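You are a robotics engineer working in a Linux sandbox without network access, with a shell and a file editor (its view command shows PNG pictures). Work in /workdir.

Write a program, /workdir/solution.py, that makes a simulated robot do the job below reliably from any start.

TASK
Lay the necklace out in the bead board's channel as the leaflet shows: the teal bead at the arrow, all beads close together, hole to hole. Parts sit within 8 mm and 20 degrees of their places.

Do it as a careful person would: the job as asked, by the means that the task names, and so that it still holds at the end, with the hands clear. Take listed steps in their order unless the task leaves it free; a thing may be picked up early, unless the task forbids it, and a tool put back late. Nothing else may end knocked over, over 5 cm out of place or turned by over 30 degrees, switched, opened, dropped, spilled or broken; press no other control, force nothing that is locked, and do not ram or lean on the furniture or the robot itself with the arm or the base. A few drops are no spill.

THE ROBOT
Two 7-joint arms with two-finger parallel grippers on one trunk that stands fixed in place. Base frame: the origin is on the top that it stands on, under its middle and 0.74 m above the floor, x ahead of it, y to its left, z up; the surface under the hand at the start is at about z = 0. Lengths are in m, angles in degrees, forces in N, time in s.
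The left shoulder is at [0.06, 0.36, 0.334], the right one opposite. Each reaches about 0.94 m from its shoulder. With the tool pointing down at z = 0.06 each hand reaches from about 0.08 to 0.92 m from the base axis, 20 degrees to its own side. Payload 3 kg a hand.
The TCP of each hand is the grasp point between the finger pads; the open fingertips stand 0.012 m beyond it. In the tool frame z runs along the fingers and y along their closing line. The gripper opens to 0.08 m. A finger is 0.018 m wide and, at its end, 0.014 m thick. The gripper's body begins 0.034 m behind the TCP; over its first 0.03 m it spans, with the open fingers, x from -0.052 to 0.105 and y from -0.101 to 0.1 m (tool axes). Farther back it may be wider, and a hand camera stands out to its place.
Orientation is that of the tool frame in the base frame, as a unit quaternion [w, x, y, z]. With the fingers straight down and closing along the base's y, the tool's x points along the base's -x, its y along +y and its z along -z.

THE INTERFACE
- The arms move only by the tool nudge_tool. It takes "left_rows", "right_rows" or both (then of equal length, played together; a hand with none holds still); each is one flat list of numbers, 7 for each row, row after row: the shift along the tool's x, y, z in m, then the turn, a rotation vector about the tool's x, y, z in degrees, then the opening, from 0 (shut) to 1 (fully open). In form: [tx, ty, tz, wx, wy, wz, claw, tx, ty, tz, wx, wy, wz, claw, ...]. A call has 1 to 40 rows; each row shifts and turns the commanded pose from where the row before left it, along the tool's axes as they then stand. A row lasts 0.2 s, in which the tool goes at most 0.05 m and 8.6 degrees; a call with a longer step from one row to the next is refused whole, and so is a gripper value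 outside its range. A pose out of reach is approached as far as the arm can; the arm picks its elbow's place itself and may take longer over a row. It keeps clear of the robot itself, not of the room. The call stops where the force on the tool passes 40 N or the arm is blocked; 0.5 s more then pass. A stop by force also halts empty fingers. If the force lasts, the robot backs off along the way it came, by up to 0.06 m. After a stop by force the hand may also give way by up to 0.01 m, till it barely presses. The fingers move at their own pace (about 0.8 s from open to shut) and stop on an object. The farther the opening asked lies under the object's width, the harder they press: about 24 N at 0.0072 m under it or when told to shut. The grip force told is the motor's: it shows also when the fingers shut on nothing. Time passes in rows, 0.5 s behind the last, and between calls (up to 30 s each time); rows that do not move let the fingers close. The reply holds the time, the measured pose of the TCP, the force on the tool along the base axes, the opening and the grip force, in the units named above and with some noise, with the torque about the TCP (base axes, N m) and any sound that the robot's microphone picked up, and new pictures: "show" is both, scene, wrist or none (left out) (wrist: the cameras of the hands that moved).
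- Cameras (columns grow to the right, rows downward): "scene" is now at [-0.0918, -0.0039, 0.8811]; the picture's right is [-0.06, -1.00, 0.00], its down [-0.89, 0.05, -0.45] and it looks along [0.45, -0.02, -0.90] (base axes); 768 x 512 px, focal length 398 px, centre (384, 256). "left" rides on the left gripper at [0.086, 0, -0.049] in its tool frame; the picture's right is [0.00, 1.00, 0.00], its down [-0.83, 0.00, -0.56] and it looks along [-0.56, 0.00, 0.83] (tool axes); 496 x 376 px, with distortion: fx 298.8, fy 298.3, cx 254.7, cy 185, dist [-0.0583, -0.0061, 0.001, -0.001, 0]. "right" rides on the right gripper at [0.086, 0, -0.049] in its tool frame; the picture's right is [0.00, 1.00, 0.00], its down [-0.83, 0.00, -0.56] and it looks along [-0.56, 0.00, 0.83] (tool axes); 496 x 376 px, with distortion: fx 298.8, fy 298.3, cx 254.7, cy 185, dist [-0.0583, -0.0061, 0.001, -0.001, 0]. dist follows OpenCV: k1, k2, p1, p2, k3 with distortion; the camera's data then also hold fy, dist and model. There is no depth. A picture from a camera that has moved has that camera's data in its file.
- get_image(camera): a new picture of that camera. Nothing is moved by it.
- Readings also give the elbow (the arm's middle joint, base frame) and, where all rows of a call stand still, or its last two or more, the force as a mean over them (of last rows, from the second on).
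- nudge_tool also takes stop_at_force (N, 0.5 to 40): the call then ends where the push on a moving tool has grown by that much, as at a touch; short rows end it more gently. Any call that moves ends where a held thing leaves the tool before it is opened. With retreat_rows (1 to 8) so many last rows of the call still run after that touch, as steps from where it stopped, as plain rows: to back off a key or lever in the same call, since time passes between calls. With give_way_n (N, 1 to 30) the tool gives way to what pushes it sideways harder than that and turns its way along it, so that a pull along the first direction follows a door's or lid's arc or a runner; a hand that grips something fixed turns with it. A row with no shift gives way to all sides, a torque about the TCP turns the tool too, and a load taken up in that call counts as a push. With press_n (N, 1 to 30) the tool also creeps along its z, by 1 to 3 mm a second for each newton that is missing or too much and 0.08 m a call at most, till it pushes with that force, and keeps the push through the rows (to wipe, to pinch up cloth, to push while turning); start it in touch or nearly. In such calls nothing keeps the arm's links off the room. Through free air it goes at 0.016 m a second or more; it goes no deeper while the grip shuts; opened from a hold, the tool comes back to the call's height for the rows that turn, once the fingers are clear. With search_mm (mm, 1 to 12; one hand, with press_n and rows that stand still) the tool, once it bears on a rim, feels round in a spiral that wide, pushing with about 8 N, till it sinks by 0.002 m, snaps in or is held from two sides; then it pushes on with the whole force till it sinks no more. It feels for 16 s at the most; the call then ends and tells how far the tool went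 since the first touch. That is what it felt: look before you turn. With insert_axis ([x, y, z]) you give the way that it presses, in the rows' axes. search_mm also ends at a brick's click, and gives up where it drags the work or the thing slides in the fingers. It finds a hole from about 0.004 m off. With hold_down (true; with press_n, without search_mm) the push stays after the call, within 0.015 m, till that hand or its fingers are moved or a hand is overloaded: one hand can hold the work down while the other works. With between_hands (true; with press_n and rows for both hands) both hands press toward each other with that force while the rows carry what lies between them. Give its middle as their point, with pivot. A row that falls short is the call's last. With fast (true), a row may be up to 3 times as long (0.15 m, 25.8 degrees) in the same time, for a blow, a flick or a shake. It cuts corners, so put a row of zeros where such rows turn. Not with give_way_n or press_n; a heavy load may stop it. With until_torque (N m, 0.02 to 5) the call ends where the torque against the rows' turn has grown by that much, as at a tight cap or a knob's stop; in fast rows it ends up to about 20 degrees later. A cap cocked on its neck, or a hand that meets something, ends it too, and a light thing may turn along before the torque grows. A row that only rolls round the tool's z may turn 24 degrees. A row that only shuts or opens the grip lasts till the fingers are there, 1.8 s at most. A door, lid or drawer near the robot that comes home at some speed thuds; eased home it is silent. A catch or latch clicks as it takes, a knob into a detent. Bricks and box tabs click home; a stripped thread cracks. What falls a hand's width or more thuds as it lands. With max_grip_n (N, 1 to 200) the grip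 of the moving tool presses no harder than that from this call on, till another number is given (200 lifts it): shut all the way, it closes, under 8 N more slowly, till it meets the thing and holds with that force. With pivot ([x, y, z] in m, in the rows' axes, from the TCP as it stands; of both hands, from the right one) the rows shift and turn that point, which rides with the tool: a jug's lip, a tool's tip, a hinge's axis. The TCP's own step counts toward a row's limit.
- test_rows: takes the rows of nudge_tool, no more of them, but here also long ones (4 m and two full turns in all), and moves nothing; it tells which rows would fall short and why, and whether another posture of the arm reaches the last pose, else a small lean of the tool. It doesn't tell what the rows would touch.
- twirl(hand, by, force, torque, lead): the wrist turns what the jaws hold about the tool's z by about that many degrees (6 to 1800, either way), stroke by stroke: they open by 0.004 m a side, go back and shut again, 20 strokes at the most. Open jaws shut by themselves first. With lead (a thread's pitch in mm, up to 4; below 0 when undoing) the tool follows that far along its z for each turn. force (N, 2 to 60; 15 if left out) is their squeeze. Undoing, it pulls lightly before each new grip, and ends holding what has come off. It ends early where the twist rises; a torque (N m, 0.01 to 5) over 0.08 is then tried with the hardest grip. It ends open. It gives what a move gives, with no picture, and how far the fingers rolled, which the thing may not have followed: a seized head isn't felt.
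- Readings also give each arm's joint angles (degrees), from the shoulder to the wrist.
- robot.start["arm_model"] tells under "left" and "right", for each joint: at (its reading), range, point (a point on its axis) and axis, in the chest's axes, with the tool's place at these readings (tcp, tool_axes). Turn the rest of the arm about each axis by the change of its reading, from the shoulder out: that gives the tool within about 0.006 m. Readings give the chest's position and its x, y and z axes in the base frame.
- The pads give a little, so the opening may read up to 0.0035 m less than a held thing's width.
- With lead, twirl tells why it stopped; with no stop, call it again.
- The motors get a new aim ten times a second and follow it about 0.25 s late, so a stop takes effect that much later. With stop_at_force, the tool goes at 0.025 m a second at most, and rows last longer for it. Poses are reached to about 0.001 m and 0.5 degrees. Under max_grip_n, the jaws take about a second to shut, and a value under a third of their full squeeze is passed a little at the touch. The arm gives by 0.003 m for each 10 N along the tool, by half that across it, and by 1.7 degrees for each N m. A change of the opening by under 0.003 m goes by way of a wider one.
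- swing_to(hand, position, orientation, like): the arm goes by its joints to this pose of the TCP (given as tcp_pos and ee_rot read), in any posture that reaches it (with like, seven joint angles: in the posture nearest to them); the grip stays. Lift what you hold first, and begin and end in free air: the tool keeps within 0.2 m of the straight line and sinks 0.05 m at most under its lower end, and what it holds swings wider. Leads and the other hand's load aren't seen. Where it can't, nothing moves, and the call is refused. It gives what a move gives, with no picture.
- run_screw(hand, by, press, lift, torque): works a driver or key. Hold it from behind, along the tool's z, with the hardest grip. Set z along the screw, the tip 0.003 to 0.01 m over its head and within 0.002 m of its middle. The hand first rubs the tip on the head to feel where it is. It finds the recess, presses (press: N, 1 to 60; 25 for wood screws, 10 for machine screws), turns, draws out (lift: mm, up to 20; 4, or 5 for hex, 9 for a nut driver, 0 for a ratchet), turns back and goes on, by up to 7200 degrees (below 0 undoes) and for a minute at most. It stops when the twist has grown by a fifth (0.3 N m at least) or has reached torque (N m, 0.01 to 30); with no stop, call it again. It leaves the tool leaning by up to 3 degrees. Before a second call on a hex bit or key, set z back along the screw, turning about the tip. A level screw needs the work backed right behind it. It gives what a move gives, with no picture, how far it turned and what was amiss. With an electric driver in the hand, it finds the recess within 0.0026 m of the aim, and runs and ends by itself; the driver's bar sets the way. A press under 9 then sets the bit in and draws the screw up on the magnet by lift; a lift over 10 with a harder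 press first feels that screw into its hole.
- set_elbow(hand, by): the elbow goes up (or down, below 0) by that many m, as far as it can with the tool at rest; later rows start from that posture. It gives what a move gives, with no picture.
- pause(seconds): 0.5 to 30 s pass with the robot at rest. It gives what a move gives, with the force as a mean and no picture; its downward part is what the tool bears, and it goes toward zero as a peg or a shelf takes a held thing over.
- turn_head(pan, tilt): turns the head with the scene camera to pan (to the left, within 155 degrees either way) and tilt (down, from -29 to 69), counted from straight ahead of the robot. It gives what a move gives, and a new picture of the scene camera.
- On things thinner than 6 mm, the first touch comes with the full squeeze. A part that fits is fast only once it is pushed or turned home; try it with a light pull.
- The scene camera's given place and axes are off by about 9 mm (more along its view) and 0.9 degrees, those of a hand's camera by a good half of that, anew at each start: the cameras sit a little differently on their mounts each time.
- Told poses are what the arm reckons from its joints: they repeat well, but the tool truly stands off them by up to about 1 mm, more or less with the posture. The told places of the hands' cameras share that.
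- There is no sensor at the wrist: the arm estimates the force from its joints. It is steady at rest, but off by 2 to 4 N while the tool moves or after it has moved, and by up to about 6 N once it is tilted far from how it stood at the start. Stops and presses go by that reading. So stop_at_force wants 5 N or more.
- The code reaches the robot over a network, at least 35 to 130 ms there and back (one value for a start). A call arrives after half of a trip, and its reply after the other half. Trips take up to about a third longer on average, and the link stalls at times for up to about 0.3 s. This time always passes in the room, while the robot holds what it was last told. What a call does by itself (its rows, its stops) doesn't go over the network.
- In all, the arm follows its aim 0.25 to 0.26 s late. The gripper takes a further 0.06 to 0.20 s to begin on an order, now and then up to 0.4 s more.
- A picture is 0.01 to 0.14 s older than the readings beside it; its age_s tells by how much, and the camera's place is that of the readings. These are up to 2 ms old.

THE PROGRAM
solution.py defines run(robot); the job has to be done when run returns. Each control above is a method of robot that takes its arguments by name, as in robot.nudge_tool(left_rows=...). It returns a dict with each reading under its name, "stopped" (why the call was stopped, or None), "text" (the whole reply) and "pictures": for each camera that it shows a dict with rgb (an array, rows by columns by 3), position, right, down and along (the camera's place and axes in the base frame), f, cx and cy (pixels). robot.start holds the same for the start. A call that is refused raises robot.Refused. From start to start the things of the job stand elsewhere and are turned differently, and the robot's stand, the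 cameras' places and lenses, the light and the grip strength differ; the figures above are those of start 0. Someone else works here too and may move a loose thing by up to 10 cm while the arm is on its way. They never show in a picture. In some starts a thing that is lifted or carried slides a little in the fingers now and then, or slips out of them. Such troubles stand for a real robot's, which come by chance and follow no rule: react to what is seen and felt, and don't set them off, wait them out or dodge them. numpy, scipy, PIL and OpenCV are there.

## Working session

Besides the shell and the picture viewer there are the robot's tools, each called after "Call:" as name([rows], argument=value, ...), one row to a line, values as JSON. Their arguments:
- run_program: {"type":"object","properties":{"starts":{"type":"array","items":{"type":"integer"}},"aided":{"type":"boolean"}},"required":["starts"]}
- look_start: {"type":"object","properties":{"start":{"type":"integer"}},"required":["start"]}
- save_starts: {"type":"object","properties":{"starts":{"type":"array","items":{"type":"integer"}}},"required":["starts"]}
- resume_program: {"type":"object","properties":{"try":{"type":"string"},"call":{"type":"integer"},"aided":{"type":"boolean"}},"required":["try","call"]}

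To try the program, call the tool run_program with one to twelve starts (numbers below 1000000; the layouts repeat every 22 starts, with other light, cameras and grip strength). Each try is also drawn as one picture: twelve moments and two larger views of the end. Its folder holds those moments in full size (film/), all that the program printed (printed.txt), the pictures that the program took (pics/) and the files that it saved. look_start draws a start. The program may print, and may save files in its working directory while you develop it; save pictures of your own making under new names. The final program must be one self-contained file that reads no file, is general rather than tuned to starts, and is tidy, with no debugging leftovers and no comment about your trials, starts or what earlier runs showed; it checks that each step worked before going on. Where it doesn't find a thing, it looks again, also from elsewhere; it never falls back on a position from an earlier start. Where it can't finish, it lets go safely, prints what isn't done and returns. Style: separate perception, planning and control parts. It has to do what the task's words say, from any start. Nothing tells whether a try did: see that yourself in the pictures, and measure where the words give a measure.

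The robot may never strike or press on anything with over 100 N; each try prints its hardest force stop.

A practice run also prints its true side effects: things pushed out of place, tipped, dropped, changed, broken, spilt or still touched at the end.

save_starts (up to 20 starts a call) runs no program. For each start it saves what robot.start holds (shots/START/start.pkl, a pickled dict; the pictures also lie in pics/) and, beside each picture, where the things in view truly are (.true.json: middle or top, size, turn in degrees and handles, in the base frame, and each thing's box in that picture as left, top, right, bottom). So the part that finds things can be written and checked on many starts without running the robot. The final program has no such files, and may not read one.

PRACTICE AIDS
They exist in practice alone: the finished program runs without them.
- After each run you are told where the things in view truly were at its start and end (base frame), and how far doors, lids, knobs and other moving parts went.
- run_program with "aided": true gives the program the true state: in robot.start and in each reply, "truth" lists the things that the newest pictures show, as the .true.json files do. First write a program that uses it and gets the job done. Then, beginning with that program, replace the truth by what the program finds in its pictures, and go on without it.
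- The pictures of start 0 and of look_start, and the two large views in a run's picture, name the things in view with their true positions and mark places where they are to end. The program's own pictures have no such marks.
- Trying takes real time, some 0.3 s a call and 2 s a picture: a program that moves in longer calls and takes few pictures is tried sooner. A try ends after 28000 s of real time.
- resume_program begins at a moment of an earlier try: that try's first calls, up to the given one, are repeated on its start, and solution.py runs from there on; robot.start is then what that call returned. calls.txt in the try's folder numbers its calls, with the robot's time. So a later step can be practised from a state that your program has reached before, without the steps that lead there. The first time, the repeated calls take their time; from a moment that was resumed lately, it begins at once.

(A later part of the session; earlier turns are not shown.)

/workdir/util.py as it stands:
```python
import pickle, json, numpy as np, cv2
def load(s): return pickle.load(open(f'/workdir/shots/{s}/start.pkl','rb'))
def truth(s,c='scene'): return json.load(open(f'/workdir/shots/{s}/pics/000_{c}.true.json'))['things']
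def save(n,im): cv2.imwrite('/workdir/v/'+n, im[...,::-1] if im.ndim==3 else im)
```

View /workdir/v/a.png

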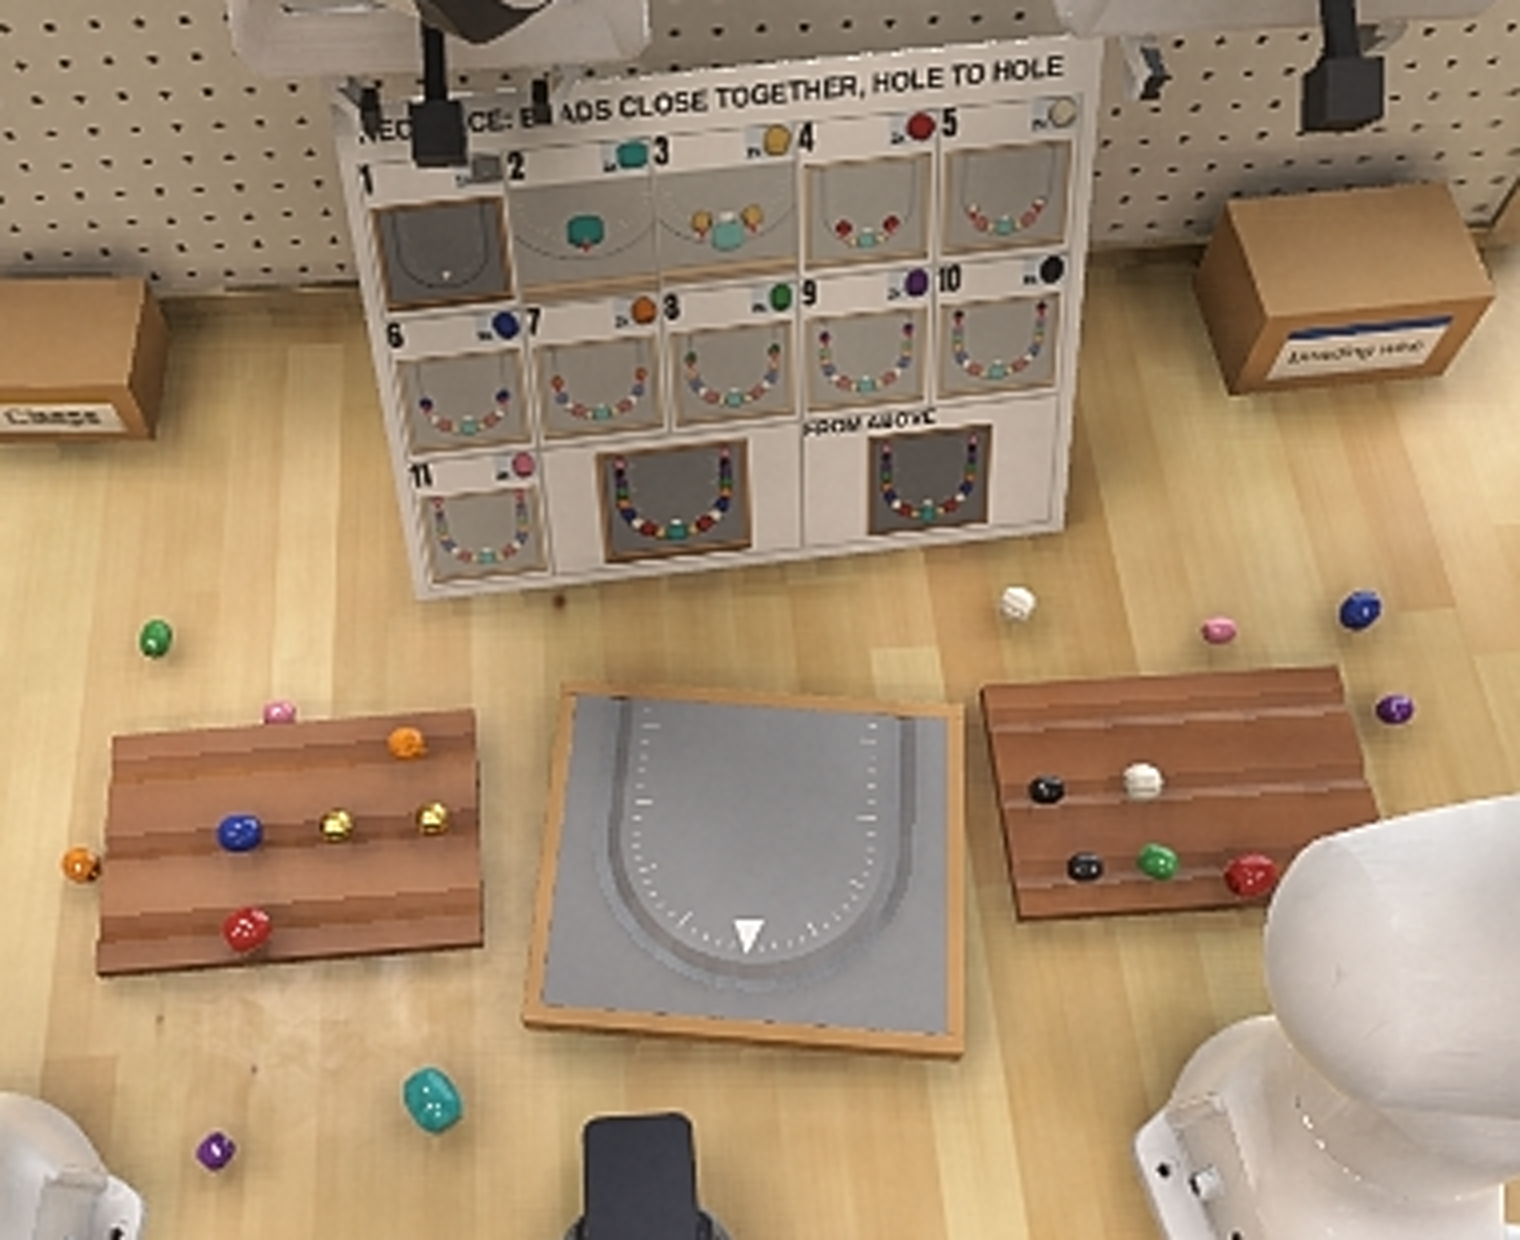

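```bash
cd /workdir; python3 -c "
from util import *
for s in range(22):
    print(s,[ x['name'] for x in truth(s)] if s in (0,6) else set(x['name'] for x in truth(s))-set(x['name'] for x in truth(0)))
for s in range(22):
    print(s)
    for x in truth(s): print('   ',x['name'],x['centre'],x['size'],x['yaw'],x['tilt'],x['foot_top_z'])
ims=[]
for s in range(22):
    d=load(s); im=d['pictures']['scene']['rgb']
    im=cv2.resize(im[70:400,160:620],None,fx=1.7,fy=1.7,interpolation=cv2.INTER_CUBIC)
    cv2.putText(im,str(s),(10,40),0,1.3,(255,0,0),3)
    ims.append(im)
ims+= [ims[0]*0]*2
for k in range(4):
    a=ims[k*6:k*6+6]
    save(f'm{k}.png',np.vstack([np.hstack(a[0:2]),np.hstack(a[2:4]),np.hstack(a[4:6])]))
" > v/out.txt; head -150 v/out.txt
```

```text
0 ['bead board', 'large teal barrel bead', 'gold melon bead', 'gold melon bead', 'red barrel bead', 'red barrel bead', 'white melon bead', 'white melon bead', 'blue barrel bead', 'blue barrel bead', 'orange faceted bead', 'orange faceted bead', 'green barrel bead', 'green barrel bead', 'purple faceted bead', 'purple faceted bead']
1 set()
2 set()
3 set()
4 set()
5 set()
6 ['bead board', 'large teal barrel bead', 'gold melon bead', 'red barrel bead', 'red barrel bead', 'white melon bead', 'blue barrel bead', 'blue barrel bead', 'orange faceted bead', 'orange faceted bead', 'green barrel bead', 'green barrel bead', 'purple faceted bead', 'pink barrel bead', 'pack of clasps', 'leaflet']
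7 {'black barrel bead'}
8 set()
9 {'black barrel bead'}
10 {'black barrel bead'}
11 {'black barrel bead'}
12 set()
13 {'black barrel bead'}
14 {'pink barrel bead', 'black barrel bead'}
15 set()
16 set()
17 {'black barrel bead'}
18 {'black barrel bead'}
19 set()
20 {'black barrel bead'}
21 set()
0
    bead board [0.238, -0.074, 0.01] [0.244, 0.215, 0.021] -98.0 0 [0.0, 0.021]
    large teal barrel bead [0.109, 0.111, 0.014] [0.032, 0.028, 0.028] -147.0 0 [0.0, 0.028]
    gold melon bead [0.272, 0.167, 0.019] [0.017, 0.02, 0.02] -89.0 0 [0.009, 0.029]
    gold melon bead [0.273, 0.111, 0.019] [0.017, 0.02, 0.02] -89.0 0 [0.009, 0.029]
    red barrel bead [0.21, 0.215, 0.025] [0.024, 0.024, 0.024] -63.0 0 [0.013, 0.037]
    red barrel bead [0.207, -0.356, 0.025] [0.024, 0.024, 0.024] -70.0 0 [0.013, 0.037]
    white melon bead [0.401, -0.255, 0.011] [0.019, 0.021, 0.021] -130.0 0 [0.0, 0.021]
    white melon bead [0.27, -0.307, 0.02] [0.019, 0.021, 0.021] -90.0 0 [0.01, 0.031]
    blue barrel bead [0.383, -0.469, 0.011] [0.023, 0.022, 0.022] -50.0 0 [0.0, 0.022]
    blue barrel bead [0.271, 0.223, 0.021] [0.023, 0.022, 0.022] -89.0 0 [0.01, 0.032]
    orange faceted bead [0.323, 0.127, 0.019] [0.019, 0.02, 0.02] -89.0 0 [0.009, 0.029]
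    orange faceted bead [0.261, 0.318, 0.01] [0.019, 0.02, 0.02] -122.0 0 [0.0, 0.02]
    green barrel bead [0.411, 0.287, 0.01] [0.021, 0.019, 0.019] 173.0 0 [0.0, 0.019]
    green barrel bead [0.22, -0.307, 0.02] [0.021, 0.019, 0.019] 56.0 4 [0.01, 0.03]
    purple faceted bead [0.314, -0.474, 0.009] [0.018, 0.018, 0.018] 93.0 0 [0.0, 0.018]
    purple faceted bead [0.089, 0.229, 0.009] [0.018, 0.018, 0.018] -42.0 0 [0.0, 0.018]
1
    bead board [0.278, 0.079, 0.01] [0.244, 0.215, 0.021] -86.0 0 [0.0, 0.021]
    large teal barrel bead [0.257, 0.289, 0.027] [0.032, 0.028, 0.028] -106.0 0 [0.013, 0.041]
    gold melon bead [0.32, 0.317, 0.019] [0.017, 0.02, 0.02] -90.0 0 [0.009, 0.029]
    gold melon bead [0.32, 0.261, 0.019] [0.017, 0.02, 0.02] -90.0 0 [0.009, 0.029]
    red barrel bead [0.27, 0.39, 0.023] [0.024, 0.024, 0.024] -176.0 9 [0.01, 0.037]
    red barrel bead [0.173, -0.276, 0.022] [0.024, 0.024, 0.024] 75.0 36 [0.005, 0.039]
    white melon bead [0.437, -0.023, 0.011] [0.019, 0.021, 0.021] 6.0 0 [0.0, 0.021]
    white melon bead [0.238, -0.213, 0.02] [0.019, 0.021, 0.021] 90.0 47 [0.005, 0.036]
    blue barrel bead [0.433, -0.278, 0.011] [0.023, 0.022, 0.022] 152.0 0 [0.0, 0.022]
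    blue barrel bead [0.32, 0.373, 0.021] [0.023, 0.022, 0.022] -90.0 0 [0.01, 0.032]
    orange faceted bead [0.37, 0.275, 0.019] [0.019, 0.02, 0.02] -90.0 0 [0.009, 0.029]
    orange faceted bead [0.354, 0.481, 0.01] [0.019, 0.02, 0.02] -179.0 0 [0.0, 0.02]
    green barrel bead [0.422, 0.438, 0.009] [0.021, 0.019, 0.019] -89.0 146 [-0.004, 0.023]
    green barrel bead [0.19, -0.207, 0.02] [0.021, 0.019, 0.019] 46.0 19 [0.006, 0.033]
    purple faceted bead [0.217, -0.31, 0.018] [0.018, 0.018, 0.018] -103.0 0 [0.009, 0.027]
    purple faceted bead [0.209, 0.373, 0.009] [0.018, 0.018, 0.018] -6.0 0 [0.0, 0.018]
2
    bead board [0.307, -0.021, 0.01] [0.244, 0.215, 0.021] -90.0 0 [0.0, 0.021]
    large teal barrel bead [0.064, 0.155, 0.014] [0.032, 0.028, 0.028] -101.0 0 [0.0, 0.028]
    gold melon bead [0.32, 0.217, 0.019] [0.017, 0.02, 0.02] -90.0 0 [0.009, 0.029]
    gold melon bead [0.318, 0.122, 0.01] [0.017, 0.02, 0.02] -170.0 82 [-0.001, 0.021]
    red barrel bead [0.143, 0.235, 0.012] [0.024, 0.024, 0.024] -77.0 0 [0.0, 0.024]
    red barrel bead [0.243, -0.409, 0.012] [0.024, 0.024, 0.024] 107.0 14 [-0.003, 0.028]
    white melon bead [0.416, -0.175, 0.011] [0.019, 0.021, 0.021] -81.0 0 [0.0, 0.021]
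    white melon bead [0.319, -0.285, 0.021] [0.019, 0.021, 0.021] -167.0 24 [0.006, 0.036]
    blue barrel bead [0.438, -0.372, 0.011] [0.023, 0.022, 0.022] 79.0 0 [0.0, 0.022]
    blue barrel bead [0.32, 0.273, 0.021] [0.023, 0.022, 0.022] -90.0 0 [0.01, 0.032]
    orange faceted bead [0.37, 0.144, 0.02] [0.019, 0.02, 0.02] 160.0 7 [0.009, 0.031]
    orange faceted bead [0.316, 0.374, 0.01] [0.019, 0.02, 0.02] -1.0 0 [0.0, 0.02]
    green barrel bead [0.45, 0.295, 0.01] [0.021, 0.019, 0.019] -78.0 0 [0.0, 0.019]
    green barrel bead [0.087, -0.211, 0.01] [0.021, 0.019, 0.019] -32.0 0 [0.0, 0.019]
    purple faceted bead [0.289, -0.425, 0.009] [0.018, 0.018, 0.018] -131.0 0 [0.0, 0.018]
    purple faceted bead [0.211, 0.284, 0.009] [0.018, 0.018, 0.018] 132.0 0 [0.0, 0.018]
3
    bead board [0.25, -0.019, 0.01] [0.244, 0.215, 0.021] -168.0 0 [0.0, 0.021]
    large teal barrel bead [0.192, 0.192, 0.014] [0.032, 0.028, 0.028] 147.0 0 [0.0, 0.028]
    gold melon bead [0.32, 0.217, 0.019] [0.017, 0.02, 0.02] -90.0 0 [0.009, 0.029]
    gold melon bead [0.32, 0.161, 0.019] [0.017, 0.02, 0.02] -90.0 0 [0.009, 0.029]
    red barrel bead [0.271, 0.195, 0.022] [0.024, 0.024, 0.024] -105.0 9 [0.008, 0.037]
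    red barrel bead [0.147, -0.218, 0.012] [0.024, 0.024, 0.024] 71.0 0 [0.0, 0.024]
    white melon bead [0.444, -0.159, 0.011] [0.019, 0.021, 0.021] -49.0 0 [0.0, 0.021]
    white melon bead [0.32, -0.257, 0.02] [0.019, 0.021, 0.021] -90.0 0 [0.01, 0.031]
    blue barrel bead [0.421, -0.306, 0.012] [0.023, 0.022, 0.022] 40.0 90 [0.0, 0.023]
    blue barrel bead [0.32, 0.273, 0.021] [0.023, 0.022, 0.022] -90.0 0 [0.01, 0.032]
    orange faceted bead [0.37, 0.175, 0.019] [0.019, 0.02, 0.02] -90.0 0 [0.009, 0.029]
    orange faceted bead [0.326, 0.378, 0.011] [0.019, 0.02, 0.02] -167.0 128 [-0.006, 0.028]
    green barrel bead [0.278, 0.382, 0.01] [0.021, 0.019, 0.019] -149.0 0 [0.0, 0.019]
    green barrel bead [0.204, -0.216, 0.01] [0.021, 0.019, 0.019] -20.0 0 [0.0, 0.019]
    purple faceted bead [0.32, -0.369, 0.018] [0.018, 0.018, 0.018] -90.0 0 [0.009, 0.027]
    purple faceted bead [0.27, 0.315, 0.018] [0.018, 0.018, 0.018] -90.0 0 [0.009, 0.027]
4
    bead board [0.248, -0.02, 0.01] [0.244, 0.215, 0.021] -90.0 0 [0.0, 0.021]
    large teal barrel bead [0.204, 0.143, 0.027] [0.032, 0.028, 0.028] 78.0 0 [0.013, 0.041]
    gold melon bead [0.27, 0.217, 0.019] [0.017, 0.02, 0.02] -90.0 0 [0.009, 0.029]
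    gold melon bead [0.27, 0.161, 0.019] [0.017, 0.02, 0.02] -90.0 0 [0.009, 0.029]
    red barrel bead [0.123, 0.164, 0.012] [0.024, 0.024, 0.024] 86.0 0 [0.0, 0.024]
    red barrel bead [0.23, -0.39, 0.024] [0.024, 0.024, 0.024] -141.0 11 [0.01, 0.039]
    white melon bead [0.413, -0.197, 0.011] [0.019, 0.021, 0.021] -38.0 0 [0.0, 0.021]
    white melon bead [0.27, -0.257, 0.02] [0.019, 0.021, 0.021] -90.0 0 [0.01, 0.031]
    blue barrel bead [0.357, -0.387, 0.011] [0.023, 0.022, 0.022] -90.0 34 [-0.004, 0.026]
    blue barrel bead [0.27, 0.273, 0.021] [0.023, 0.022, 0.022] -90.0 0 [0.01, 0.032]
    orange faceted bead [0.384, 0.19, 0.01] [0.019, 0.02, 0.02] -43.0 0 [0.0, 0.02]
    orange faceted bead [0.273, 0.408, 0.01] [0.019, 0.02, 0.02] -88.0 0 [0.0, 0.02]
    green barrel bead [0.411, 0.248, 0.01] [0.021, 0.019, 0.019] 86.0 0 [0.0, 0.019]
    green barrel bead [0.089, -0.228, 0.01] [0.021, 0.019, 0.019] -134.0 0 [0.0, 0.019]
    purple faceted bead [0.414, -0.43, 0.009] [0.018, 0.018, 0.018] 126.0 0 [0.0, 0.018]
    purple faceted bead [0.094, 0.224, 0.009] [0.018, 0.018, 0.018] 160.0 0 [0.0, 0.018]
5
    bead board [0.294, 0.028, 0.01] [0.244, 0.215, 0.021] -89.0 0 [0.0, 0.021]
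    large teal barrel bead [0.217, 0.259, 0.024] [0.032, 0.028, 0.028] -105.0 0 [0.01, 0.038]
    gold melon bead [0.276, 0.287, 0.019] [0.017, 0.02, 0.02] -105.0 0 [0.009, 0.029]
    gold melon bead [0.251, 0.191, 0.009] [0.017, 0.02, 0.02] -101.0 90 [0.0, 0.017]
    red barrel bead [0.235, 0.327, 0.022] [0.024, 0.024, 0.024] -105.0 0 [0.01, 0.034]
    red barrel bead [0.335, -0.4, 0.012] [0.024, 0.024, 0.024] -87.0 0 [0.0, 0.024]
    white melon bead [0.431, -0.136, 0.011] [0.019, 0.021, 0.021] -65.0 0 [0.0, 0.021]
    white melon bead [0.32, -0.207, 0.02] [0.019, 0.021, 0.021] -90.0 0 [0.01, 0.031]
    blue barrel bead [0.473, -0.226, 0.011] [0.023, 0.022, 0.022] 123.0 97 [-0.001, 0.023]
    blue barrel bead [0.29, 0.342, 0.021] [0.023, 0.022, 0.022] -105.0 0 [0.01, 0.032]
    orange faceted bead [0.464, 0.159, 0.01] [0.019, 0.02, 0.02] -73.0 0 [0.0, 0.02]
    orange faceted bead [0.3, 0.381, 0.02] [0.019, 0.02, 0.02] 148.0 6 [0.009, 0.032]
    green barrel bead [0.484, 0.376, 0.01] [0.021, 0.019, 0.019] -22.0 0 [0.0, 0.019]
    green barrel bead [0.232, -0.228, 0.009] [0.021, 0.019, 0.019] -59.0 56 [-0.004, 0.023]
    purple faceted bead [0.32, -0.319, 0.018] [0.018, 0.018, 0.018] -90.0 0 [0.009, 0.027]
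    purple faceted bead [0.252, 0.395, 0.018] [0.018, 0.018, 0.018] -105.0 0 [0.009, 0.027]
6
    bead board [0.341, -0.036, 0.01] [0.244, 0.215, 0.021] -173.0 0 [0.0, 0.021]
    large teal barrel bead [0.222, 0.181, 0.014] [0.032, 0.028, 0.028] -36.0 0 [0.0, 0.028]
    gold melon bead [0.351, 0.21, 0.019] [0.017, 0.02, 0.02] -88.0 0 [0.009, 0.029]
    red barrel bead [0.284, 0.254, 0.025] [0.024, 0.024, 0.024] 90.0 0 [0.013, 0.037]
    red barrel bead [0.221, -0.265, 0.012] [0.024, 0.024, 0.024] 82.0 0 [0.0, 0.024]
    white melon bead [0.32, -0.316, 0.02] [0.019, 0.021, 0.021] -93.0 27 [0.006, 0.035]
    blue barrel bead [0.415, -0.365, 0.011] [0.023, 0.022, 0.022] 78.0 0 [0.0, 0.022]
    blue barrel bead [0.349, 0.266, 0.021] [0.023, 0.022, 0.022] -88.0 0 [0.01, 0.032]
    orange faceted bead [0.402, 0.17, 0.019] [0.019, 0.02, 0.02] -88.0 0 [0.009, 0.029]
    orange faceted bead [0.353, 0.384, 0.01] [0.019, 0.02, 0.02] -137.0 0 [0.0, 0.02]
    green barrel bead [0.508, 0.286, 0.01] [0.021, 0.019, 0.019] -170.0 0 [0.0, 0.019]
    green barrel bead [0.27, -0.285, 0.019] [0.021, 0.019, 0.019] -90.0 0 [0.009, 0.028]
    purple faceted bead [0.223, 0.323, 0.009] [0.018, 0.018, 0.018] 115.0 0 [0.0, 0.018]
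    pink barrel bead [0.523, -0.29, 0.008] [0.018, 0.016, 0.016] -19.0 0 [0.0, 0.016]
    pack of clasps [0.67, 0.41, 0.03] [0.12, 0.09, 0.06] -93.0 0 [0.0, 0.06]
    leaflet [0.603, -0.023, 0.133] [0.42, 0.193, 0.265] -92.0 0 [0.0, 0.265]
7
    bead board [0.272, 0.082, 0.01] [0.244, 0.215, 0.021] -1.0 0 [0.0, 0.021]
    large teal barrel bead [0.229, 0.282, 0.016] [0.032, 0.028, 0.028] -13.0 38 [-0.008, 0.04]
    gold melon bead [0.32, 0.317, 0.019] [0.017, 0.02, 0.02] -90.0 0 [0.009, 0.029]
    gold melon bead [0.32, 0.261, 0.019] [0.017, 0.02, 0.02] -90.0 0 [0.009, 0.029]
    red barrel bead [0.27, 0.376, 0.023] [0.024, 0.024, 0.024] -151.0 8 [0.009, 0.037]
    red barrel bead [0.166, -0.257, 0.012] [0.024, 0.024, 0.024] 100.0 0 [0.0, 0.024]
    white melon bead [0.453, -0.141, 0.011] [0.019, 0.021, 0.021] -91.0 0 [0.0, 0.021]
    white melon bead [0.32, -0.157, 0.02] [0.019, 0.021, 0.021] -90.0 0 [0.01, 0.031]
```

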